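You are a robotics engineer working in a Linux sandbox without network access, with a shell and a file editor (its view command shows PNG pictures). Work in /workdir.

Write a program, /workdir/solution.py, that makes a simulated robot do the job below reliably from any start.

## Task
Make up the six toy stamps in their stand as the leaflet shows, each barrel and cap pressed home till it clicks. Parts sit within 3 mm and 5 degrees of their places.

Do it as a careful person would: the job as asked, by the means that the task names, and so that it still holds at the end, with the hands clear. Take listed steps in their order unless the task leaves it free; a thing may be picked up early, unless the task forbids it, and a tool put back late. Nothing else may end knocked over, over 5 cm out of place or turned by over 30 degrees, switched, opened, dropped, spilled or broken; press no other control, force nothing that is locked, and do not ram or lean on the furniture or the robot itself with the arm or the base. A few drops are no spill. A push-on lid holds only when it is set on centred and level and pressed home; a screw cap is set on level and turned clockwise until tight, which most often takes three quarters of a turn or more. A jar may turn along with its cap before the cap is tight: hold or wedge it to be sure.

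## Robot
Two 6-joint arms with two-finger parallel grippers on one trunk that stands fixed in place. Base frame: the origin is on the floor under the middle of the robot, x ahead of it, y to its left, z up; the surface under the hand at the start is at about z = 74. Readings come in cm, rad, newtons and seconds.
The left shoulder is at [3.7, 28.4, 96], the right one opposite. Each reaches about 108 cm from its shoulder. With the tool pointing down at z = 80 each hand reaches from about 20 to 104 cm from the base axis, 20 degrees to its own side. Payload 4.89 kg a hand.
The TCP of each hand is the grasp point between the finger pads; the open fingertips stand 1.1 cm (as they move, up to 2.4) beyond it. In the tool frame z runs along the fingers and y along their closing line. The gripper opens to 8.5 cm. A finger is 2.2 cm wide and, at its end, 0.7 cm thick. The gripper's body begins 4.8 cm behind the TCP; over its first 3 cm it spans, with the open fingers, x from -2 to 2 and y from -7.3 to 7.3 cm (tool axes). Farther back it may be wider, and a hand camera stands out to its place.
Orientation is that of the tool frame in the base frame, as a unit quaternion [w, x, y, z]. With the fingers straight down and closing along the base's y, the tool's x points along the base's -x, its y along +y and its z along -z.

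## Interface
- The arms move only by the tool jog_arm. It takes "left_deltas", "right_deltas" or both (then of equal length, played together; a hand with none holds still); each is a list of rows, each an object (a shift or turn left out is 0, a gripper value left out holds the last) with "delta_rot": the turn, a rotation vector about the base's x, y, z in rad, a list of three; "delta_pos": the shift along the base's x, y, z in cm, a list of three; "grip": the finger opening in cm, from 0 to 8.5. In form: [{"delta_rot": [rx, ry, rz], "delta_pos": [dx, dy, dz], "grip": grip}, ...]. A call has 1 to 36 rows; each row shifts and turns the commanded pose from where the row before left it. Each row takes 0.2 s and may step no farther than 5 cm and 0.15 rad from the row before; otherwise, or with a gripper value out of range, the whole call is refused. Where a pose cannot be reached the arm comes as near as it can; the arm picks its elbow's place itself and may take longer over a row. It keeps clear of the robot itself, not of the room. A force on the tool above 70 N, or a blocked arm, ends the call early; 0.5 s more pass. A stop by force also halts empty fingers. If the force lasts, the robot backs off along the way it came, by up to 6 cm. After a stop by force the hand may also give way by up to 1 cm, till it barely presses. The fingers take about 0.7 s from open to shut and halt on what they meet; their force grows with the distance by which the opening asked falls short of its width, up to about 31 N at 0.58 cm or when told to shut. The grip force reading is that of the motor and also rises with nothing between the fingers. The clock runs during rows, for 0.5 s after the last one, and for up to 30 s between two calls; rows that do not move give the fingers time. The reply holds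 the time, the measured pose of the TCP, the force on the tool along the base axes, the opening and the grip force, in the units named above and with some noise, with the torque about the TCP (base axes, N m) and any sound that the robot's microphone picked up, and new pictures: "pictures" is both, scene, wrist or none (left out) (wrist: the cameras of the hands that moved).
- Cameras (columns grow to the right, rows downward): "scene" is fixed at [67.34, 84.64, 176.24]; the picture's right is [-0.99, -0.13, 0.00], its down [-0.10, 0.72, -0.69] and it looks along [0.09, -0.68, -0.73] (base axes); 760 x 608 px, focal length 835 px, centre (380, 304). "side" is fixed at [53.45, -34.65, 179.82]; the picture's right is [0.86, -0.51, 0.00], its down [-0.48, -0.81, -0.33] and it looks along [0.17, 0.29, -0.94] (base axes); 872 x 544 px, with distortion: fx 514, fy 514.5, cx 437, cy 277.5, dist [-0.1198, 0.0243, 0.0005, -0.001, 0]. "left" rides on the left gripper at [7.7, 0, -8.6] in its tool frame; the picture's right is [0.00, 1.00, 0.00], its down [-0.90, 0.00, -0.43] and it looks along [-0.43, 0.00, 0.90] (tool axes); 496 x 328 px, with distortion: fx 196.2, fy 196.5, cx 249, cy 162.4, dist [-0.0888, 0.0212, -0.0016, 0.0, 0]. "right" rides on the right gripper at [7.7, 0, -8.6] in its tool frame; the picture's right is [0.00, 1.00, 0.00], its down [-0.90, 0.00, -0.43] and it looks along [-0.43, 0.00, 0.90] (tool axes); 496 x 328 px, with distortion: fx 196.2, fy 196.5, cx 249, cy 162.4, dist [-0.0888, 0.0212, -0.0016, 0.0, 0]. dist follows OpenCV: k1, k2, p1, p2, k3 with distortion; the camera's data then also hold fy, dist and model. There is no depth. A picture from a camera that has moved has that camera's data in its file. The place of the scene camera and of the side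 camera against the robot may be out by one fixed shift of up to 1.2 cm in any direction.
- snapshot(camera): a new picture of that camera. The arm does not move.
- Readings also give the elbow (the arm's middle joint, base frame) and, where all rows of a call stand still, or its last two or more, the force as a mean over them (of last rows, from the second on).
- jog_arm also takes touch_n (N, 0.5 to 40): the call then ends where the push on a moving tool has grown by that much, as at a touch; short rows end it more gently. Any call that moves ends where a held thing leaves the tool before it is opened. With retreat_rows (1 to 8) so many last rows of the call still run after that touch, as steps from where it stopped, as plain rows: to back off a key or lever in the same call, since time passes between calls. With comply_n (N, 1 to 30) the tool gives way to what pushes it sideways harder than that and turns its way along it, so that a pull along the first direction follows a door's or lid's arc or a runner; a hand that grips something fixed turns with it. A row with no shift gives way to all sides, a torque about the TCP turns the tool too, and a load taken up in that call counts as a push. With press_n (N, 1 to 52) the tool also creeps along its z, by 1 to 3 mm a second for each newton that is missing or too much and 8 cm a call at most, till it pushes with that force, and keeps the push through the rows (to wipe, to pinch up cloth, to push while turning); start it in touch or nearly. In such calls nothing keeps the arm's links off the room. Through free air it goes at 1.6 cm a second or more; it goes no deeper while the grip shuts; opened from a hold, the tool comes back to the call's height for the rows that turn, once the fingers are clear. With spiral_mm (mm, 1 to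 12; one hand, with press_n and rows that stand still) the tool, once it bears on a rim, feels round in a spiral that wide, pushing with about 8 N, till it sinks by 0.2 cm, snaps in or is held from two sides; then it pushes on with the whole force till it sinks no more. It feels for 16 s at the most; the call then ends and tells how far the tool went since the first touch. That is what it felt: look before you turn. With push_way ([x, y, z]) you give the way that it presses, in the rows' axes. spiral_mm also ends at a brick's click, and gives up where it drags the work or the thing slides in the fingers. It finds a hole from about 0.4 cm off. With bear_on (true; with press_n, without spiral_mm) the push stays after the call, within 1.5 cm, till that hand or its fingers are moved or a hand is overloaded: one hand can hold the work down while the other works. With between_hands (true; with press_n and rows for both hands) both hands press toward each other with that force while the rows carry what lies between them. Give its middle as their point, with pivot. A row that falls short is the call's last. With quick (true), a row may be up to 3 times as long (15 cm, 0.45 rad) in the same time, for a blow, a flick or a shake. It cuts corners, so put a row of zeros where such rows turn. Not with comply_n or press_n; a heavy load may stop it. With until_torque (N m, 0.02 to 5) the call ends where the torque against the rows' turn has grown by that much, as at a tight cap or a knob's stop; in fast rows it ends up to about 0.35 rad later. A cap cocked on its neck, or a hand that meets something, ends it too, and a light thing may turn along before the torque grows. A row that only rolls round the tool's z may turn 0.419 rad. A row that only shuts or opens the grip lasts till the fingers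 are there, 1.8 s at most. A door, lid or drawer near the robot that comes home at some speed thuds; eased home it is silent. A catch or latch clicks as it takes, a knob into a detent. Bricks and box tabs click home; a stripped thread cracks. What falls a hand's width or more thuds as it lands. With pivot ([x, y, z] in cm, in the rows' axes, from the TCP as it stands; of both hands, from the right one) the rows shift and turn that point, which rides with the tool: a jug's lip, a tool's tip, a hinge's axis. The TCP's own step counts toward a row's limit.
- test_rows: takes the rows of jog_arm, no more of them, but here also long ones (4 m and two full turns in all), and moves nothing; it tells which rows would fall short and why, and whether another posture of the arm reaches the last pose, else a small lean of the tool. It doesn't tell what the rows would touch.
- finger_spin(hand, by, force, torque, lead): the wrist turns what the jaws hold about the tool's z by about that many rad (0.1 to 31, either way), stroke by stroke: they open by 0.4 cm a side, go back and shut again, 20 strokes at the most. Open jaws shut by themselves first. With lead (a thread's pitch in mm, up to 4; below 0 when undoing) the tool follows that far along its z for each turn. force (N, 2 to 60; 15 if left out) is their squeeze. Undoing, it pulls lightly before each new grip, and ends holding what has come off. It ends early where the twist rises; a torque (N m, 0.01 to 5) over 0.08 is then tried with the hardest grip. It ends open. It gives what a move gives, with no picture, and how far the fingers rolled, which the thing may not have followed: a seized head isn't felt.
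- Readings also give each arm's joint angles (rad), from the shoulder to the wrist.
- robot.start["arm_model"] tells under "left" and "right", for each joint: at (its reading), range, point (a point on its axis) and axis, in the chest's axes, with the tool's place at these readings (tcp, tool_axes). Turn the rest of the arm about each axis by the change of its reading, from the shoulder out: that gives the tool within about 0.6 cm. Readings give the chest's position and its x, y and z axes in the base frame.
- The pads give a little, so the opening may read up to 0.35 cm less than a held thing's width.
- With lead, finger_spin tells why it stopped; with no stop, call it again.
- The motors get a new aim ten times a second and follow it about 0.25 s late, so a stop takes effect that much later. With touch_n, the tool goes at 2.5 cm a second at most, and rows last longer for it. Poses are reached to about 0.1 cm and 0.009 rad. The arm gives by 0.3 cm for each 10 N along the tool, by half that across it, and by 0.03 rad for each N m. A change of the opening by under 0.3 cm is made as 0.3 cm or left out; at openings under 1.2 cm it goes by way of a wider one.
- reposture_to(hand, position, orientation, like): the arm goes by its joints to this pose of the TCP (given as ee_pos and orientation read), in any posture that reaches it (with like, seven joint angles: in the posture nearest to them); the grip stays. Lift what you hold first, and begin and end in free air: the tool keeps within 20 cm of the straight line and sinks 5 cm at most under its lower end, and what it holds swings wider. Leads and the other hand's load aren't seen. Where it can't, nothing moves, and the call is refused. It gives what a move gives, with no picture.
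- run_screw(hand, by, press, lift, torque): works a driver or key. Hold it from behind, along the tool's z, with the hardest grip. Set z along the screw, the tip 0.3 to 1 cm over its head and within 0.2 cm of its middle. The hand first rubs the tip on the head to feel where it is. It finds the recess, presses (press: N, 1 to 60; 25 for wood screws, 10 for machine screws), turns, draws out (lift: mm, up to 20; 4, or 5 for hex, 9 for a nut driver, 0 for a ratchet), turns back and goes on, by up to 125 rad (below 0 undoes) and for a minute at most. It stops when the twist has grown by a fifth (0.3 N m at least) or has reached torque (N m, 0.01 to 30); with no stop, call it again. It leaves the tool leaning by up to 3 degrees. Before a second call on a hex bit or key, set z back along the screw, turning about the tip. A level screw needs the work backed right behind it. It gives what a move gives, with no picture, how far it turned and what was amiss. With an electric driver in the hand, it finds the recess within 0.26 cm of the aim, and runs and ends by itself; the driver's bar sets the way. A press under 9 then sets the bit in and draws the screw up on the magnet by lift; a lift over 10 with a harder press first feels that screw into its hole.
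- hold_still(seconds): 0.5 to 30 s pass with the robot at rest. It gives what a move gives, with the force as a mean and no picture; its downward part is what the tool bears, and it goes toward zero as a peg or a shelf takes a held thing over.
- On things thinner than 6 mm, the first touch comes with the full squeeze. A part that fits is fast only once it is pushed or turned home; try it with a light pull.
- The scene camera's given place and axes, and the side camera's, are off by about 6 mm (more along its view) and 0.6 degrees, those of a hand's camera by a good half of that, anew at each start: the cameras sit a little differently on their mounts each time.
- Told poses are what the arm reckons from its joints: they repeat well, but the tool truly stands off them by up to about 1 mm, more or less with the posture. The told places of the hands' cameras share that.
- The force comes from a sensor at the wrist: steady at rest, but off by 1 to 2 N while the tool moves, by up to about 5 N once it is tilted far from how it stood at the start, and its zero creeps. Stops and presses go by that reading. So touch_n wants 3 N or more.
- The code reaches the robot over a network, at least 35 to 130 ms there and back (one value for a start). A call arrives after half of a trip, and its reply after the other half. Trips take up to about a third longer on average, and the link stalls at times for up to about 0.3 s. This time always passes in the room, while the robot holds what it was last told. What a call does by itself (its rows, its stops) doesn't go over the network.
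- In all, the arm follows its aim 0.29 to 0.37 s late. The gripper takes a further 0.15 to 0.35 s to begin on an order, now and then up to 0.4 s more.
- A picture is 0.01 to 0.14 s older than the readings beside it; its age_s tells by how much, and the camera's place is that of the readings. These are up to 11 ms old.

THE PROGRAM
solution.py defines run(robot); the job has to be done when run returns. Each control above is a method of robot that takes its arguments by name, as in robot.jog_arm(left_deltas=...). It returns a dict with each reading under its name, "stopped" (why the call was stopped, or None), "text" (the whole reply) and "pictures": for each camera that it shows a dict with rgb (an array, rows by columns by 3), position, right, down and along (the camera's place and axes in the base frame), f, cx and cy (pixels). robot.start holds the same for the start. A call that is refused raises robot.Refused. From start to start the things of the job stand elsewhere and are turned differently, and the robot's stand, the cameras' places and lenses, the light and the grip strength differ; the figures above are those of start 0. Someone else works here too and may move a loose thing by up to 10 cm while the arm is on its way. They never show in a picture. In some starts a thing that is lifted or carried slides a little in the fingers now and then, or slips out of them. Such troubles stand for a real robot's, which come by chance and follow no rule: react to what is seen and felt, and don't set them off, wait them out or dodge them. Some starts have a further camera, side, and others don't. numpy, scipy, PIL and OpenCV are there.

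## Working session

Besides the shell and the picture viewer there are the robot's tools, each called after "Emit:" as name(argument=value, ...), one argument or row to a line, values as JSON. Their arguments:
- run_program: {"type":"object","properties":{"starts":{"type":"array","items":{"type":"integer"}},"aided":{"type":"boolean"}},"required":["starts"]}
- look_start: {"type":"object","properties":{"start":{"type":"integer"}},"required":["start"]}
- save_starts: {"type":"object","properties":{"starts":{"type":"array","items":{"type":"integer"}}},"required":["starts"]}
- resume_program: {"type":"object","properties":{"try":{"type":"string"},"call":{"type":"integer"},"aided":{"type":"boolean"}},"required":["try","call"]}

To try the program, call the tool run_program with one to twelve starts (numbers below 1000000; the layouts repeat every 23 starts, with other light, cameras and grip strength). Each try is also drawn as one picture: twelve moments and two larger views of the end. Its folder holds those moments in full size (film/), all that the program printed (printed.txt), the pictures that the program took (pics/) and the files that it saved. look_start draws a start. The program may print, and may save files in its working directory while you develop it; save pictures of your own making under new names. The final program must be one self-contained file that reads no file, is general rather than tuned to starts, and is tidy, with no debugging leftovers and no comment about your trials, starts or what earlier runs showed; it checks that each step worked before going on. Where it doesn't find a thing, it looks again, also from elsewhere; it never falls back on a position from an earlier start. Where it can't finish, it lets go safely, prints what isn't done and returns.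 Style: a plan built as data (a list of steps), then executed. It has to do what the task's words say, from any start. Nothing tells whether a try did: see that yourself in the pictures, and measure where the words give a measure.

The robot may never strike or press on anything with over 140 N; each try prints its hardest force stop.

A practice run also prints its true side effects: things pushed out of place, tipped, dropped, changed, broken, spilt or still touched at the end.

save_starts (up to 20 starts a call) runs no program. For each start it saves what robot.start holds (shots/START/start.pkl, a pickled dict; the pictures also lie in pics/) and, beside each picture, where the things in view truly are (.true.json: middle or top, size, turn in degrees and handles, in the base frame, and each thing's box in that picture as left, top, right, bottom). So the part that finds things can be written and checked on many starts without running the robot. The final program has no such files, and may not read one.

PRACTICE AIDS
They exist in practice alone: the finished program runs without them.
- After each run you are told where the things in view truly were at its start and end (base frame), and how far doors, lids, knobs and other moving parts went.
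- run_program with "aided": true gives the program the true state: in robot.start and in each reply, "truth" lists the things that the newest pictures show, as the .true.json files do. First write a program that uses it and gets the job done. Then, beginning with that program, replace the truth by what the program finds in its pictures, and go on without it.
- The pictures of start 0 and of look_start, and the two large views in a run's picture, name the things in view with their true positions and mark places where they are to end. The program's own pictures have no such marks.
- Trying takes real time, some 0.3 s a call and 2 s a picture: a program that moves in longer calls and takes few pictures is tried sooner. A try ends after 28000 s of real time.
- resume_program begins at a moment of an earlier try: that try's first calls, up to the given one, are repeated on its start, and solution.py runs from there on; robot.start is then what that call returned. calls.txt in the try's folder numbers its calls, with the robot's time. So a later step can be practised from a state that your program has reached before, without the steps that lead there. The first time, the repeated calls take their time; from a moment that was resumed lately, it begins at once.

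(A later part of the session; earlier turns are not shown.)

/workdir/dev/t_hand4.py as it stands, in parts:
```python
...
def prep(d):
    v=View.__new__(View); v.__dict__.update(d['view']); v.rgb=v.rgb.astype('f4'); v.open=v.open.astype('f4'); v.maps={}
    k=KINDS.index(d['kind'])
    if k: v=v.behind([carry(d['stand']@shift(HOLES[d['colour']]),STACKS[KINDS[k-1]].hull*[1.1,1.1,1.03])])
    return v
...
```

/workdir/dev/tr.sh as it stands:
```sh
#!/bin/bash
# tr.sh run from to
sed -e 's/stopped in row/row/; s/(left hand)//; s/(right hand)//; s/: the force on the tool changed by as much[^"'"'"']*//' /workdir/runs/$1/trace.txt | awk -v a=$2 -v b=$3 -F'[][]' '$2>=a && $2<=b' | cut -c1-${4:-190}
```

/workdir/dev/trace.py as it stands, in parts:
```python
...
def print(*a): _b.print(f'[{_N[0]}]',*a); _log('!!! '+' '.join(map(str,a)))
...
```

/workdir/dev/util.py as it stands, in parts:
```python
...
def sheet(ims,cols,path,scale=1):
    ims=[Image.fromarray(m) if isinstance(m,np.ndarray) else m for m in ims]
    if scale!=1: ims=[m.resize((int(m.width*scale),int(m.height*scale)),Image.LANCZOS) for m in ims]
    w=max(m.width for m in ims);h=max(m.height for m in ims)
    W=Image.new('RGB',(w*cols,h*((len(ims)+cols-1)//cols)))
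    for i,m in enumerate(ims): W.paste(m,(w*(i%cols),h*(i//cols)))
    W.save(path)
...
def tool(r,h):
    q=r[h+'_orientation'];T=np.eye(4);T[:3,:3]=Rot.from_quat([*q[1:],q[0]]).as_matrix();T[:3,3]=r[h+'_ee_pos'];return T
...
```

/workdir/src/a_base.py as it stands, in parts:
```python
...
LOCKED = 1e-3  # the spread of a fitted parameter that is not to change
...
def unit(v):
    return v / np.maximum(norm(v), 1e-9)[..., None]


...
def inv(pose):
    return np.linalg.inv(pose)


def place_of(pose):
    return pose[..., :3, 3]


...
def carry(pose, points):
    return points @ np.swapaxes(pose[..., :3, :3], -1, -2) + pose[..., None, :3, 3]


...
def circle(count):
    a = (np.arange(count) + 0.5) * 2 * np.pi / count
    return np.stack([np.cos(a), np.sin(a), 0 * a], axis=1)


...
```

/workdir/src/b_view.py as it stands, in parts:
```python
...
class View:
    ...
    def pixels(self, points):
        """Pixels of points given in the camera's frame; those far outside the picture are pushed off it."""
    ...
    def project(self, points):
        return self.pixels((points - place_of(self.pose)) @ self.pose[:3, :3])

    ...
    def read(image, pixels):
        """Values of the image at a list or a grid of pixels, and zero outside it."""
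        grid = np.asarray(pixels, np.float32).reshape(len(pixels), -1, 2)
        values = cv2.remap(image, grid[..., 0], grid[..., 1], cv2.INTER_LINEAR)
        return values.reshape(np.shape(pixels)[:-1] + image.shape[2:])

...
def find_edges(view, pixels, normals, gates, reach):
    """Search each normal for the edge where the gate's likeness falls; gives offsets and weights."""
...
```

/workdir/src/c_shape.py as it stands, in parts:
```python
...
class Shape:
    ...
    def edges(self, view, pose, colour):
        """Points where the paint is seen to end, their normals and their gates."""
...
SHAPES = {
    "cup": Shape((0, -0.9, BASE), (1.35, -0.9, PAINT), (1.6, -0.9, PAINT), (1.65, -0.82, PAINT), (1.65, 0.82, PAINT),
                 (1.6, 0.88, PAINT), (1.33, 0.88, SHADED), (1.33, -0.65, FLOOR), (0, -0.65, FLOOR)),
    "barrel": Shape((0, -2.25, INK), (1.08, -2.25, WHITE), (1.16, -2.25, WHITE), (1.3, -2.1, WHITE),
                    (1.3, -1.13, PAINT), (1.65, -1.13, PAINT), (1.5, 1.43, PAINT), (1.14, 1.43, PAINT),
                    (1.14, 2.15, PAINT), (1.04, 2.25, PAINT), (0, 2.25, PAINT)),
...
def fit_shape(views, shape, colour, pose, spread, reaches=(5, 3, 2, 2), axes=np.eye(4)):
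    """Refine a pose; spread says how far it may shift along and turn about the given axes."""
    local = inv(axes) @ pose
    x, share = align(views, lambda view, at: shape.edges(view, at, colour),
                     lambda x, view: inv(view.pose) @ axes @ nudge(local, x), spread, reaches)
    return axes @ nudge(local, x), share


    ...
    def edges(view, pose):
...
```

```bash
cd /workdir && python dev/loads.py 0.3 $(cd runs; ls -d 018_*) | cut -c1-200; python dev/t_ins.py $(cd runs; ls -d 018_*) | cut -c1-260; echo --233; dev/tr.sh 018_start233 150 300 170 | grep -v "touch_n': [46]}"
```

```text
018_start231 367 green cap w3.0/4.0/0 lean 12 fit d [-0.06 -0.04 -0.05] true d [ 0.06 -0.01 -0.2 ] rot [-0.0, 0.0, 0.0] tilt 0.1 5
018_start232 323 blue barrel w3.25/4.25/0 lean 48 fit d [0.   0.   0.01] true d [-0.15 -0.01  0.1 ] rot [-0.0, -0.0, 0.0] tilt 0.3 4
018_start233 176 yellow barrel w3.25/4.25/0 lean 48 fit d [ 0.21  0.   -0.28] true d [-0.06 -0.05 -0.08] rot [0.0, -0.0, -0.0] tilt 0.2 2
018_start233 184 yellow barrel w3.25/4.25/0 lean 48 fit d [ 0.06  0.01 -0.01] true d [-0.25 -0.02  0.17] rot [0.0, -0.0, -0.0] tilt 0.1 5
018_start233 208 yellow barrel w3.25/4.25/0 lean 48 fit d [ 0.03  0.03 -0.13] true d [-0.22 -0.08  0.05] rot [0.0, 0.0, -0.0] tilt 0.2 15
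018_start234 70 orange cup w3.3/4.3/0 lean 18 fit d [ 0.06 -0.09  0.06] true d [-0.    0.04  0.08] rot [0.0, -0.0, -0.0] tilt 0.3 4
018_start234 106 red barrel w3.25/4.25/0 lean -48 fit d [0.03 0.01 0.17] true d [0.22 0.01 0.19] rot [-0.0, 0.0, -0.0] tilt 0.4 5
018_start234 301 purple cup w3.3/4.3/0 lean 12 fit d [ 0.   -0.07  0.01] true d [ 0.02 -0.   -0.02] rot [0.0, 0.0, -0.0] tilt 0.2 4
018_start240 396 green barrel w3.25/4.25/0 lean 48 fit d [-0.11  0.01  0.02] true d [-0.1  -0.01 -0.11] rot [0.0, 0.0, -0.0] tilt 0.3 4
018_start240 404 green barrel w3.25/4.25/0 lean 48 fit d [-0.03 -0.    0.03] true d [ 0.01 -0.01 -0.14] rot [-0.0, 0.0, 0.0] tilt 0.3 4
018_start241 261 blue cup w3.3/4.3/0 lean 0 fit d [ 0.03 -0.   -0.02] true d [ 0.08 -0.07  0.01] rot [0.0, 0.0, 0.0] tilt 0.2 4
barrel+ 40 err [-0.06 -0.01  0.02] [0.09 0.07 0.09] true d [-0.05 -0.01 -0.  ] [0.1  0.06 0.07]
barrel- 15 err [ 0.02  0.   -0.02] [0.08 0.06 0.07] true d [ 0.02 -0.01 -0.01] [0.07 0.04 0.1 ]
cap+ 50 err [ 0.06 -0.01 -0.07] [0.04 0.07 0.05] true d [ 0.02  0.01 -0.09] [0.05 0.06 0.08]
cup+ 62 err [0.01 0.01 0.01] [0.05 0.07 0.05] true d [ 0.02  0.01 -0.02] [0.07 0.05 0.07]
018_start232 315 blue barrel [('t4', 1.01), ('t6', 0.97)] again
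018_start233 176 yellow barrel [('t4', 1.03), ('t6', 0.97)] again
018_start233 184 yellow barrel [('t4', 0.94), ('t6', 0.92), ('t4', 0.95), ('t6', 0.95), ('t4', 0.81), ('t6', 0.7), ('t4', 0.96), ('t6', 0.95), ('t4', 0.68), ('t6', 0.59)] again
018_start233 208 yellow barrel [('t4', 0.92), ('t6', 0.89), ('t4', 1.05), ('t6', 1.04), ('t4', 1.01), ('t6', 1.01), ('t4', 0.98), ('t6', 0.97), ('t4', 0.93), ('t6', 0.91), ('t4', 1.09), ('t6', 1.09), ('t4', 1.07), ('t6', 1.06), ('t4', 0.78), ('t6', 0.73), ('t4
018_start240 337 green cup [('t4', 0.57), ('t6', 0.51)] again
018_start240 396 green barrel [('t4', 1.01), ('t6', 0.99)] again
018_start245 85 yellow cup [('t4', 0.62), ('t6', 0.62)] again
cup 60 [-0.06 -0.03  0.01  0.04  0.07  0.33  0.4 ]
barrel 60 [-0.01  0.04  0.09  0.11  0.14  0.2   0.3 ]
cap 60 [0.03 0.05 0.07 0.1  0.13 0.15 0.21]
--233
[151]    right {'touch_n': 5} z 77.31 F [0.3, 1.1, -0.1] w 4.29 []
[155] load: orange barrel d [0.07, 0.06, -0.02] rot [0.0, -0.0, -0.0] world [84.04, -13.35, 85.44] tilt 0.3 ax -104 x 47.9
[155] find_seat: [0.08, -0.01, 0.0]
[162] inspect: orange barrel [82.8, -14.88, 79.56] tilt 0.0 ax -46 x -0.0 off [0.11, -0.04, 0.01]
[164]    right {'touch_n': 24} z 84.18 F [-0.9, 0.4, 3.9] w 0.0 ['heard: snap', 'row 24 ']
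[169] find: yellow barrel 0.88 [72.65, -47.63, 76.14] tilt 94.9 ax -51 x 130.0
[169] plan: 0.8 right w3.25/4.25/0 lean 48 tilt 47 roll 19 stop None
[172]    right {'touch_n': 5} z 77.26 F [-1.1, 1.0, 2.9] w 4.29 []
[176] load: yellow barrel d [0.21, 0.0, -0.28] rot [0.0, -0.0, -0.0] world [86.87, -19.52, 83.03] tilt 0.2 ax 123 x 12.0
[176] find_seat: [0.03, 0.02, -0.0]
[184] load: yellow barrel d [0.06, 0.01, -0.01] rot [0.0, -0.0, -0.0] world [87.16, -19.44, 83.09] tilt 0.1 ax 148 x 12.0
[184] find_seat: [0.13, 0.08, -0.0]
[208] load: yellow barrel d [0.03, 0.03, -0.13] rot [0.0, 0.0, -0.0] world [84.19, -19.39, 85.54] tilt 0.2 ax 77 x 36.1
[208] find_seat: [0.13, 0.06, 0.0]
[246] !!! fit the yellow barrel: the yellow barrel did not go into its seat
[249]    right {'touch_n': 5} z 79.78 F [-0.4, -0.2, -0.2] w 3.23 []
[260]    slab [79.61, -14.84, 77.3] tilt 0.0 ax 0 x -0.0 -> [79.69, -14.79, 77.3] tilt 0.0 ax 0 x 0.1 share 1.00
[260]    slab [79.5, -15.0, 77.3] tilt 0.0 ax 0 x 0.0 -> [79.69, -14.78, 77.3] tilt 0.0 ax 0 x 0.0 share 1.00
[260] check_stand: stand [79.69, -14.79, 77.3] tilt 0.0 ax 0 x 0.1 things [('purple', 'cap', np.float64(0.8)), ('green', 'cup', np.float64(0.85)), ('green', 'cap', np.flo
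[262] inspect: yellow barrel None built 1
[264] find: yellow barrel 0.87 [68.82, -15.68, 76.85] tilt 0.0 ax -175 x -0.0
[264] plan: 0.0 right w3.25/4.25/0 lean 30 tilt 30 roll -1 stop None
[267]    right {'touch_n': 5} z 78.49 F [0.4, -0.3, -0.8] w 4.25 []
[271] load: yellow barrel d [0.04, 0.05, -0.04] rot [0.0, -0.0, -0.0] world [87.2, -19.42, 83.07] tilt 0.3 ax 133 x -0.3
[271] find_seat: [0.09, -0.02, 0.0]
[278] inspect: yellow barrel [82.84, -20.96, 79.55] tilt 0.0 ax 13 x 0.1 off [0.07, -0.03, 0.0]
[280]    right {'touch_n': 24} z 84.18 F [-0.5, -1.1, 3.4] w 0.0 ['heard: snap', 'row 23 ']
[283] find: red cap 0.87 [82.49, -1.03, 75.29] tilt 0.0 ax 46 x -93.7
[283] plan: 0.1 right w3.0/4.0/0 lean 0 tilt 0 roll 65 stop None
[286]    right {'touch_n': 5} z 77.36 F [-0.1, -0.5, 0.9] w 4.0 []
[290] load: red cap d [0.04, 0.03, 0.08] rot [0.0, 0.0, -0.0] world [82.68, -5.65, 85.08] tilt 0.4 ax 146 x 0.0
[290] find_seat: [0.03, 0.04, -0.0]
[294]    right {'touch_n': 11} z 83.72 F [0.5, -0.1, 1.7] w 2.99 ['heard: snap', 'row 9 ']
[298] inspect: red cap [82.79, -8.62, 81.67] tilt 0.0 ax -97 x 0.1 off [0.02, 0.01, -0.03]
```

```bash
cd /workdir && echo --240; dev/tr.sh 018_start240 218 345 230 | grep -v "touch_n': [46]}"; echo --245;  dev/tr.sh 018_start245 264 345 700 | grep -v "touch_n': [46]}" | sed 's/np.float64//g'
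```

```text
--240
[218]    right {'touch_n': 11} z 83.79 F [-0.9, -0.7, 1.7] w 3.0 ['heard: snap', 'row 9 ']
[222] inspect: orange cap [82.76, 0.19, 81.67] tilt 0.0 ax 71 x 36.0 off [0.01, 0.04, -0.03]
[225] find: yellow cap 0.92 [84.2, 20.58, 75.29] tilt 0.0 ax -42 x 25.6
[225] plan: 0.5 left w3.0/4.0/0 lean 12 tilt 12 roll -8 stop None
[228]    left {'touch_n': 5} z 77.49 F [-0.3, 0.5, -0.1] w 4.03 []
[231]    left {} z 86.89 F [-0.8, 0.9, -0.7] w 2.18 ['row 7 : the held thing left the tool; the commanded p']
[231] !!! fit the yellow cap: the yellow cap is no longer between the fingers
[240]    slab [79.68, 0.15, 77.3] tilt 0.0 ax 0 x 0.0 -> [79.69, 0.1, 77.3] tilt 0.0 ax 0 x 0.0 share 1.00
[240]    slab [79.5, 0.0, 77.3] tilt 0.0 ax 0 x 0.0 -> [79.69, 0.1, 77.3] tilt 0.0 ax 0 x 0.0 share 1.00
[240] check_stand: stand [79.69, 0.1, 77.3] tilt 0.0 ax 0 x 0.0 things [('purple', 'cap', np.float64(0.95)), ('blue', 'barrel', np.float64(0.92)), ('purple', 'cup', np.float64(0.91)), ('green', 'cup', np.float64(0.9)), ('green', '
[242] inspect: yellow cap None built 2
[244] find: yellow cap 0.77 [85.8, 21.24, 75.29] tilt 180.0 ax 93 x -180.0
[244] plan: 26.9 left w3.0/4.0/0 lean -132 tilt 48 roll -5 stop [69.0, 14.0, 76.0]
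[247]    left {'touch_n': 5} z 77.31 F [-1.8, 0.7, -0.7] w 4.0 []
[251]    left {'touch_n': 5} z 79.01 F [1.0, 0.8, 0.8] w 3.03 []
[256] find: yellow cap 0.62 [68.59, 13.53, 76.1] tilt 90.0 ax 13 x 13.7
[256] plan: 7.0 left w3.0/4.0/0 lean 42 tilt 48 roll -14 stop [68.0, 1.0, 75.0]
[259]    left {'touch_n': 5} z 77.55 F [0.8, 0.9, 0.4] w 4.03 []
[263]    left {'touch_n': 5} z 78.93 F [-1.6, 1.4, -1.1] w 3.0 []
[268] find: yellow cap 0.79 [67.99, 0.72, 75.29] tilt 180.0 ax -16 x -180.0
[268] plan: 26.9 left w3.0/4.0/0 lean -132 tilt 48 roll 1 stop [69.0, 14.0, 76.0]
[271]    left {'touch_n': 5} z 77.29 F [-1.9, 1.4, -0.9] w 3.96 []
[275]    left {'touch_n': 5} z 78.97 F [1.8, 0.7, 1.0] w 3.03 []
[280] find: yellow cap 0.66 [68.91, 13.21, 76.1] tilt 90.0 ax -169 x 11.3
[280] plan: 5.5 left w3.0/4.0/0 lean -42 tilt 48 roll -25 stop [68.0, 1.0, 75.0]
[283]    left {'touch_n': 5} z 77.44 F [-1.8, 1.3, -0.8] w 4.03 []
[287]    left {'touch_n': 5} z 78.95 F [1.0, 1.3, -0.4] w 3.0 []
[293] find: yellow cap 0.89 [68.07, 0.85, 75.29] tilt 0.0 ax -125 x -153.7
[293] plan: 0.0 right w3.0/4.0/0 lean 0 tilt 0 roll 10 stop None
[297]    right {'touch_n': 5} z 77.31 F [-0.8, -0.2, 1.2] w 4.0 []
[299] !!! fit the yellow cap: the fingers shut to 2.2 cm, which is not the width of the yellow cap
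[308]    slab [79.69, 0.1, 77.3] tilt 0.0 ax 0 x 0.0 -> [79.67, 0.21, 77.3] tilt 0.0 ax 0 x 0.1 share 1.00
[308]    slab [79.5, 0.0, 77.3] tilt 0.0 ax 0 x 0.0 -> [79.67, 0.21, 77.3] tilt 0.0 ax 0 x 0.1 share 1.00
[308] check_stand: stand [79.67, 0.21, 77.3] tilt 0.0 ax 0 x 0.1 things [('blue', 'barrel', np.float64(0.92)), ('purple', 'cup', np.float64(0.91)), ('green', 'cup', np.float64(0.9)), ('green', 'cap', np.float64(0.95)), ('green', '
[310] inspect: yellow cap None built 2
[312] find: yellow cap 0.88 [70.74, -3.72, 75.29] tilt 0.0 ax -25 x -14.0
[312] plan: 0.0 right w3.0/4.0/0 lean 0 tilt 0 roll 22 stop None
[315]    right {'touch_n': 5} z 77.21 F [-1.2, -0.3, 1.0] w 4.0 []
[319] load: yellow cap d [-0.04, 0.03, -0.04] rot [0.0, 0.0, -0.0] world [85.79, -7.39, 85.21] tilt 0.3 ax -124 x 0.2
[319] find_seat: [0.1, -0.01, -0.0]
[323]    right {'touch_n': 11} z 83.60 F [-0.4, -0.2, 3.0] w 3.03 ['heard: snap', 'row 10 ']
[327] inspect: yellow cap [82.79, -5.93, 81.67] tilt 0.0 ax -135 x 145.3 off [0.04, 0.01, -0.03]
[330] find: green cup 0.91 [84.93, 30.89, 75.5] tilt 0.0 ax -169 x 0.0
[330] plan: 0.0 left w3.3/4.3/0 lean 0 tilt 0 roll 2 stop None
[333]    left {'touch_n': 5} z 77.91 F [0.3, 0.4, 0.5] w 4.29 []
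[337] load: green cup d [0.08, 0.01, -0.01] rot [-0.0, -0.0, -0.0] world [76.5, 1.88, 81.03] tilt 0.2 ax 125 x -24.2
[337] find_seat: [0.04, -0.07, 0.0]
[345] load: green cup d [0.02, 0.0, -0.03] rot [-0.0, -0.0, -0.0] world [76.66, 1.78, 80.99] tilt 0.2 ax 84 x -24.2
[345] find_seat: [0.01, -0.09, 0.0]
--245
[268] find: purple cup 0.90 [97.99, 16.78, 75.49] tilt 3.7 ax -136 x -0.1
[268] plan: 1.0 left w3.3/4.3/0 lean 18 tilt 21 roll -7 stop None
[271]    left {'touch_n': 5} z 78.02 F [-0.2, -0.7, -0.2] w 4.29 []
[273] !!! fit the purple cup: the fingers shut to 2.5 cm, which is not the width of the purple cup
[282]    slab [84.74, -4.78, 77.3] tilt 0.0 ax 0 x 0.0 -> [84.77, -4.75, 77.3] tilt 0.0 ax 0 x 0.2 share 1.00
[282]    slab [84.5, -4.5, 77.3] tilt 0.0 ax 0 x 0.0 -> [84.78, -4.75, 77.3] tilt 0.0 ax 0 x 0.2 share 1.00
[282] check_stand: stand [84.77, -4.75, 77.3] tilt 0.0 ax 0 x 0.2 things [('blue', 'cap', (0.74)), ('purple', 'cap', (0.92)), ('green', 'cap', (0.86)), ('purple', 'barrel', (0.95)), ('orange', 'barrel', (0.34)), ('blue', 'barrel', (0.94)), ('green', 'barrel', (0.9)), ('purple', 'cup', (0.33))]
[285] inspect: purple cup None built 0
[318] !!! fit the purple cup: the purple cup was not found
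[326]    slab [84.77, -4.75, 77.3] tilt 0.0 ax 0 x 0.2 -> [84.73, -4.79, 77.3] tilt 0.0 ax 0 x -0.1 share 1.00
[326]    slab [84.5, -4.5, 77.3] tilt 0.0 ax 0 x 0.0 -> [84.73, -4.78, 77.3] tilt 0.0 ax 0 x -0.1 share 1.00
[326] check_stand: stand [84.73, -4.79, 77.3] tilt 0.0 ax 0 x -0.1 things [('blue', 'cap', (0.74)), ('green', 'cap', (0.86)), ('blue', 'barrel', (0.94)), ('green', 'barrel', (0.9)), ('purple', 'cup', (0.88)), ('purple', 'cap', (0.93)), ('purple', 'cup', (0.35)), ('purple', 'barrel', (0.96))]
[328] inspect: purple cup None built 0
[331] find: purple cup 0.88 [95.16, 25.23, 75.5] tilt 0.0 ax -120 x 0.0
[331] plan: 0.7 left w3.3/4.3/0 lean 12 tilt 12 roll -2 stop None
[334]    left {'touch_n': 5} z 77.98 F [1.0, -0.3, -0.1] w 4.29 []
[338] load: purple cup d [0.0, -0.03, -0.04] rot [0.0, -0.0, -0.0] world [83.11, -7.92, 83.59] tilt 0.2 ax 116 x -24.2
[338] find_seat: [0.03, -0.01, 0.0]
```

```bash
cd /workdir && cat dev/mk_hand2.py dev/t_hand7.py dev/load.py dev/pics.py; ls -la dev/hand*.pkl
```

```text
exec(open('/workdir/dev/load.py').read())
import re,os
out=[]
for run in sys.argv[2:]:
    loads={}
    for line in open(f'/workdir/runs/{run}/trace.txt'):
        if 'plan:' in line: m=re.search(r'w(\S+)/(\S+)/(\S+) lean (\S+)',line); w,pen,lean=float(m[1]),float(m[3]),float(m[4]); first=True
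        m=re.match(r'\[(\d+)\] load: (\w+) (\w+)',line)
        if m: loads[int(m[1])]=(m[2],m[3],w,lean,first); first=False
    mounts,st,mat,_=bearings(run)
    for i,v,T in calviews(run):
        if i in loads:
            c,k,w,lean,first=loads[i]
            if w==4.5: continue
            hold=GRIPS[k][0].holds[int(round((lean+174)/6))]
            t=[t for t in T if t['name'].startswith(c) and t['name'].endswith(k)]
            if not t: continue
            d=dict(v.__dict__); d['maps']={}; d['rgb']=d['rgb'].astype('f2'); d['open']=d['open'].astype('u1'); del d['raw']
            out.append(dict(run=run,call=i,colour=c,kind=k,lean=lean,pose=inv(hold),truth=t[0],view=d,first=first,stand=st))
pickle.dump(out,open(sys.argv[1],'wb')); print(len(out))
exec(open('/workdir/dev/t_hand4.py').read().split("if __name__")[0])
SL=[(0,0),(0,.35),(0,.7),(0,1.1),(.5,0),(-.5,0)]; R={}
for d in D[int(sys.argv[1])::2]:
    if not d['first']:
        v=prep(d); p,sh=fit_load(v,SHAPES[d['kind']],d['colour'],v.tool@d['pose']); print(d['run'],d['call'],d['kind'],place_of(p)-d['truth']['centre'],round(sh,2)); continue
    v=prep(d); k,c=d['kind'],d['colour']
    for j,(sx,sz) in enumerate(SL):
        p,sh=fit_load(v,SHAPES[k],c,v.tool@shift([-sx,0,-sz])@d['pose']); R.setdefault((k,j),[]).append(np.r_[place_of(p)-d['truth']['centre'],sh])
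for k in KINDS:
    r=[]
    for j in range(len(SL)):
        e=np.array(R[k,j]); h=norm(e[:,:2]); r.append(f'{np.sqrt((h**2).mean()):.2f}/{(h>.22).sum():2d}/{(abs(e[:,2])>.28).sum():2d}/{e[:,3].min():.2f}')
    print(k,len(e),*r)
import sys; sys.path.insert(0,'/workdir/dev')
from util import *
import util, glob as _g
for _f in sorted(_g.glob('/workdir/src/[a-z]_*.py')): exec(compile(open(_f).read(),_f,'exec'))
MAT0=shift([80,-3,MAT_Z])
def views(run,mount=None,mat=MAT0):
    out=[];g={}
    for h,r,p in shots(run):
        v=View(p,tool(r,h),r[h+'_gripper_width'],MOUNT if mount is None else mount[h],mat,g.get(h)); g[h]=v.grey; v.hand=h; v.raw=p['rgb']; out.append(v)
    return out
class Replay:
    class Refused(Exception): pass
    def __init__(s,run,at=0): s.L=log(run); s.start=s.L[0][2]; s.n=at
    def jog_arm(s,**k): s.n+=1; return s.L[s.n][2]
def bearings(run):
    import os
    f=f'/workdir/runs/{run}/bearings.pkl'
    if not os.path.exists(f):
        job=Job(Replay(run)); job.world.update=lambda *a:None; job.get_bearings()
        pickle.dump(({a.name:a.mount for a in job.arms},job.world.stand,job.world.mat,job.world.fixed),open(f,'wb'))
    return pickle.load(open(f,'rb'))
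def calviews(run):
    """(call, view, truth) for all pictures of a run"""
    if run.startswith('005'):
        mounts,st,mat=pickle.load(open('/workdir/dev/cal2.pkl','rb'))[int(run.split('start')[1])]
    else: mounts,st,mat,_=bearings(run)
    g={}
    for i,(n,k,r) in enumerate(log(run)):
        for h,p in (r.get('pictures') or {}).items():
            if i and h in mounts:
                v=View(p,tool(r,h),r[h+'_gripper_width'],mounts[h],mat,g.get(h)); g[h]=v.grey; v.hand=h; v.raw=p['rgb']
                yield i,v,r.get('truth')
import sys; sys.path.insert(0,'/workdir/dev')
from util import *
ims=[]
for a in sys.argv[1:]:
    run,calls=a.split(':'); L=log(run)
    for i in calls.split(','):
        r=L[int(i)][2]; ims.append(list(r['pictures'].values())[0]['rgb'])
sheet(ims,3 if len(ims)>4 else 2,'/workdir/v/a.png',1 if len(ims)>4 else 1.4)
-rw-r--r-- 1 agent agent 132229973 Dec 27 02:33 dev/hand0.pkl
-rw-r--r-- 1 agent agent 160727610 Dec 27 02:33 dev/hand1.pkl
-rw-r--r-- 1 agent agent 517773067 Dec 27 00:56 dev/handset.pkl
```

```bash
cd /workdir && sed -n 1,25p dev/t_hand4.py; rm dev/handset.pkl; export OMP_NUM_THREADS=1; (python dev/mk_hand2.py dev/hand2.pkl $(cd runs; ls -d 016_* 017_start1[2-5]*) & python dev/mk_hand2.py dev/hand3.pkl $(cd runs; ls -d 017_start1[6-8]* 018_*) ; wait); python dev/pics.py 018_start240:244,256,268,280
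```

```text
exec(open('/workdir/dev/load.py').read())
np.set_printoptions(suppress=True,precision=2,linewidth=170)
D=sum((pickle.load(open(f'/workdir/dev/hand{h}.pkl','rb')) for h in (0,1)),[])
def prep(d):
    v=View.__new__(View); v.__dict__.update(d['view']); v.rgb=v.rgb.astype('f4'); v.open=v.open.astype('f4'); v.maps={}
    k=KINDS.index(d['kind'])
    if k: v=v.behind([carry(d['stand']@shift(HOLES[d['colour']]),STACKS[KINDS[k-1]].hull*[1.1,1.1,1.03])])
    return v
if __name__=='__main__':
    R=[]
    for d in D:
        v=prep(d); k,c=d['kind'],d['colour']; E=v.tool@d['pose']
        p,sh=fit_shape([v],SHAPES[k],c,E,[1,.3,1,LOCKED,.3,LOCKED],(5,3,2,2,2),axes=v.tool)
        ray=unit(place_of(p)-place_of(v.pose)); lat=np.cross(v.tool[:3,1],ray)
        e=place_of(p)-d['truth']['centre']; e0=place_of(E)-d['truth']['centre']
        R.append((k,c,d['run'],d['lean'],e@ray,e@lat,e@v.tool[:3,1],e0@ray,e0@lat,sh))
    def rep(key):
        for g in sorted(set(map(key,R))):
            a=np.array([r[4:] for r in R if key(r)==g]); print(g,len(a),'mean',np.median(a,0),'std',a.std(0))
    print('ray lat y | expected ray lat | share')
    rep(lambda r:(r[0],int(np.sign(r[3]-.1)))); rep(lambda r:r[1]); rep(lambda r:r[2])
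253
233
```

View /workdir/v/a.png

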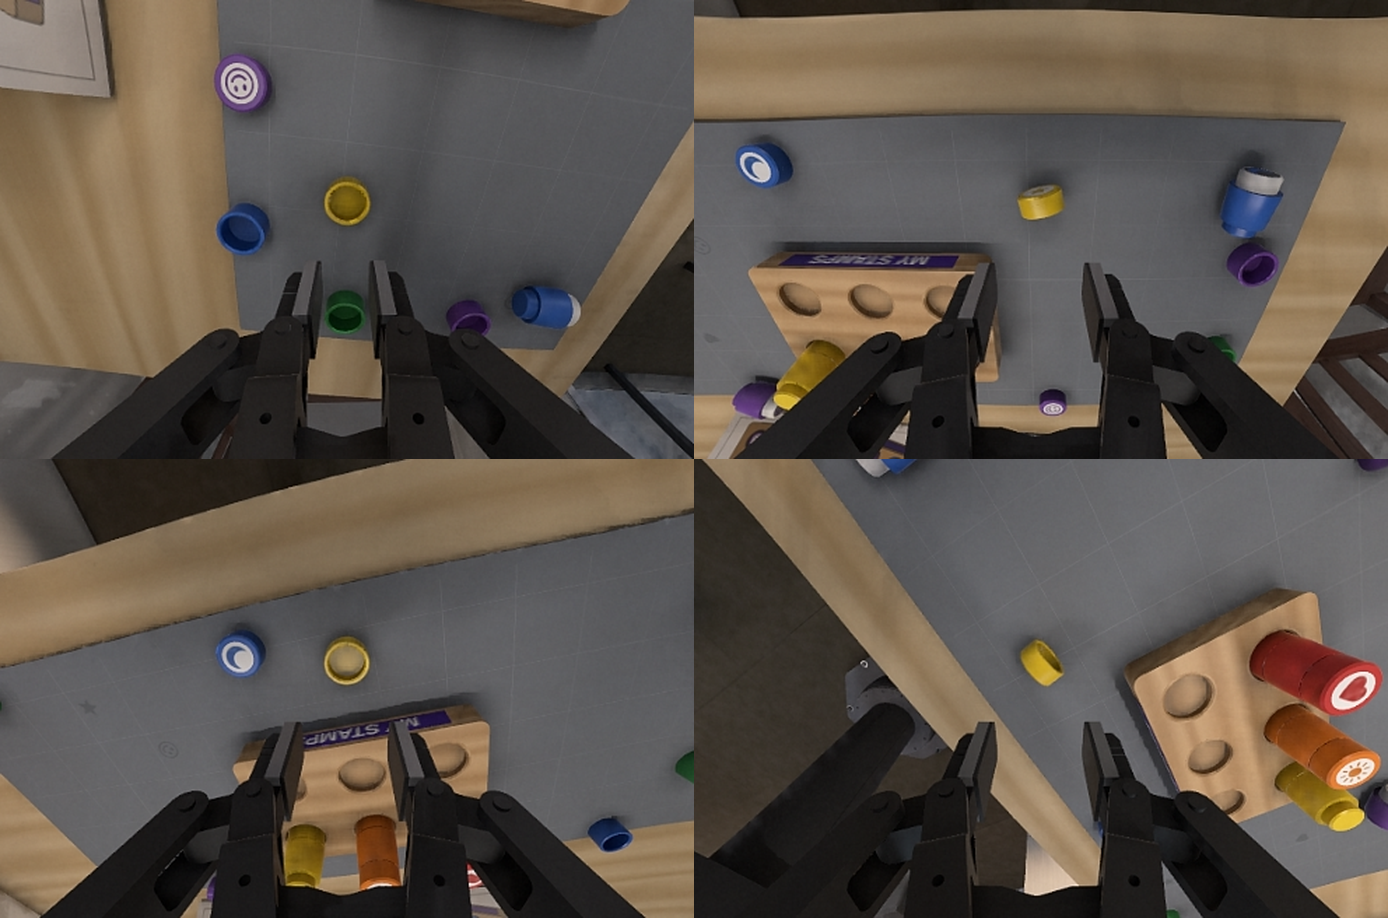

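```bash
cd /workdir && export OMP_NUM_THREADS=1 && cat > dev/t_hand8.py <<'E'
exec(open('/workdir/dev/t_hand4.py').read().split("if __name__")[0].replace("(0,1))","(2,3))"))
if __name__=='__main__':
    R=[]
    for d in D:
        if not d['first']: continue
        v=prep(d); k,c=d['kind'],d['colour']; E=v.tool@d['pose']
        p,sh=fit_shape([v],SHAPES[k],c,E,[1,.1,1,LOCKED,.3,LOCKED],axes=v.tool)
        ray=unit(place_of(p)-place_of(v.pose)); lat=np.cross(v.tool[:3,1],ray)
        e=place_of(p)-d['truth']['centre']; e0=place_of(E)-d['truth']['centre']
        R.append((k,c,d['run'],d['lean'],e@ray,e@lat,e@v.tool[:3,1],e0@ray,e0@lat,sh,d['truth']['tilt']))
    def rep(key):
        for g in sorted(set(map(key,R))):
            a=np.array([r[4:] for r in R if key(r)==g]); print(g,len(a),'mean',np.median(a,0),'std',a.std(0))
    print('ray lat y | expected ray lat | share tilt')
    rep(lambda r:(r[0],r[1]))
    rep(lambda r:(r[0],int(np.sign(r[3]-.1))))
    want=[('016_start15',206),('017_start131',145),('017_start138',151),('017_start152',185),('018_start233',176),('017_start152',69),('017_start166',302),('018_start240',396),('018_start232',315)]
    ims=[]
    for w in want:
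        for d in D:
            if (d['run'],d['call'])==w:
                v=prep(d); k,c=d['kind'],d['colour']; E=v.tool@d['pose']
                p,sh=fit_shape([v],SHAPES[k],c,E,[1,.1,1,LOCKED,.3,LOCKED],axes=v.tool)
                cx,cy=v.project(place_of(p)[None])[0].astype(int); S=5; H=48
                im=cv2.resize((np.clip(v.rgb/2.2,0,1)*255).astype('u1')[cy-H:cy+H,cx-H:cx+H],None,fx=S,fy=S,interpolation=cv2.INTER_CUBIC)
                loc=inv(v.pose)@p; pts,nrm,g=SHAPES[k].edges(v,loc,c); px=v.pixels(carry(loc,pts)); off,wt=find_edges(v,px,nrm,g,2)
                for q,n,o,ww in zip(px,nrm,off,wt):
                    f=lambda z:tuple(((z-[cx-H,cy-H]+.5)*S).astype(int).tolist())
                    cv2.circle(im,f(q),1,(0,0,255),-1)
                    if ww>.2: cv2.circle(im,f(q+n*o),1,(255,0,0),-1)
                ray=unit(place_of(p)-place_of(v.pose))
                cv2.putText(im,f'{w[0][4:]} {(place_of(p)-d["truth"]["centre"])@ray:.2f} sh {sh:.2f}',(5,20),0,.6,(255,255,255),2); ims.append(im)
    sheet(ims,3,'/workdir/v/a.png')
E
python dev/t_hand8.py
```

```text
ray lat y | expected ray lat | share tilt
('barrel', 'blue') 29 mean [ 0.11  0.02  0.01 -0.03  0.01  0.79  1.  ] std [0.09 0.04 0.06 0.08 0.07 0.1  0.81]
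('barrel', 'green') 29 mean [ 0.16  0.03 -0.    0.01  0.03  0.74  1.  ] std [0.14 0.06 0.07 0.09 0.07 0.13 1.17]
('barrel', 'orange') 29 mean [ 0.02  0.01 -0.   -0.01  0.01  0.84  1.  ] std [0.13 0.05 0.07 0.07 0.08 0.09 0.73]
('barrel', 'red') 29 mean [ 0.07  0.02 -0.01  0.    0.01  0.86  1.  ] std [0.16 0.06 0.05 0.1  0.1  0.07 0.91]
('barrel', 'yellow') 30 mean [ 0.18  0.02 -0.02  0.   -0.02  0.85  0.  ] std [0.19 0.05 0.06 0.08 0.13 0.1  0.91]
('cap', 'blue') 29 mean [ 0.25 -0.01 -0.01  0.05 -0.01  0.97  1.  ] std [0.06 0.04 0.06 0.08 0.08 0.06 0.93]
('cap', 'green') 29 mean [ 0.27 -0.01 -0.03  0.05  0.02  0.99  2.  ] std [0.07 0.03 0.07 0.09 0.07 0.03 1.12]
('cap', 'orange') 29 mean [ 0.29 -0.02  0.02  0.07  0.03  1.    1.  ] std [0.05 0.04 0.07 0.06 0.06 0.03 0.9 ]
('cap', 'red') 29 mean [0.27 0.01 0.02 0.09 0.05 0.99 1.  ] std [0.05 0.05 0.05 0.07 0.06 0.02 0.71]
('cap', 'yellow') 29 mean [ 0.29 -0.01  0.01  0.09  0.02  0.99  1.  ] std [0.05 0.04 0.06 0.08 0.06 0.02 0.76]
('cup', 'blue') 29 mean [ 0.09 -0.01  0.01  0.04 -0.01  0.54  1.  ] std [0.07 0.05 0.06 0.07 0.08 0.04 1.2 ]
('cup', 'green') 29 mean [ 0.12 -0.02 -0.03  0.03 -0.02  0.59  0.  ] std [0.07 0.05 0.06 0.07 0.08 0.06 0.93]
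('cup', 'orange') 31 mean [ 0.11  0.   -0.    0.06  0.02  0.65  0.  ] std [0.07 0.05 0.06 0.06 0.07 0.07 0.96]
('cup', 'purple') 29 mean [ 0.11  0.01 -0.01  0.02 -0.    0.55  1.  ] std [0.07 0.04 0.05 0.06 0.05 0.03 0.96]
('cup', 'red') 29 mean [ 0.12 -0.01 -0.02  0.02 -0.01  0.65  0.  ] std [0.07 0.04 0.05 0.06 0.07 0.05 0.67]
('cup', 'yellow') 29 mean [ 0.05 -0.   -0.02  0.03 -0.03  0.66  1.  ] std [0.07 0.04 0.06 0.06 0.08 0.06 1.22]
('barrel', -1) 47 mean [ 0.16  0.01  0.    0.02 -0.01  0.86  1.  ] std [0.16 0.07 0.05 0.07 0.1  0.1  1.03]
('barrel', 1) 99 mean [ 0.06  0.02 -0.01 -0.01  0.01  0.81  1.  ] std [0.15 0.05 0.06 0.09 0.1  0.11 0.89]
('cap', -1) 77 mean [ 0.27 -0.01 -0.01  0.06  0.03  0.99  1.  ] std [0.06 0.04 0.06 0.08 0.07 0.04 0.87]
('cap', 1) 68 mean [ 0.28 -0.01  0.    0.07  0.03  0.99  1.  ] std [0.06 0.04 0.06 0.07 0.06 0.03 0.97]
('cup', -1) 101 mean [ 0.09 -0.   -0.01  0.02 -0.01  0.59  0.  ] std [0.07 0.05 0.06 0.07 0.07 0.06 0.97]
('cup', 1) 75 mean [ 0.13 -0.   -0.01  0.04  0.    0.62  1.  ] std [0.07 0.05 0.05 0.06 0.08 0.07 1.12]
```

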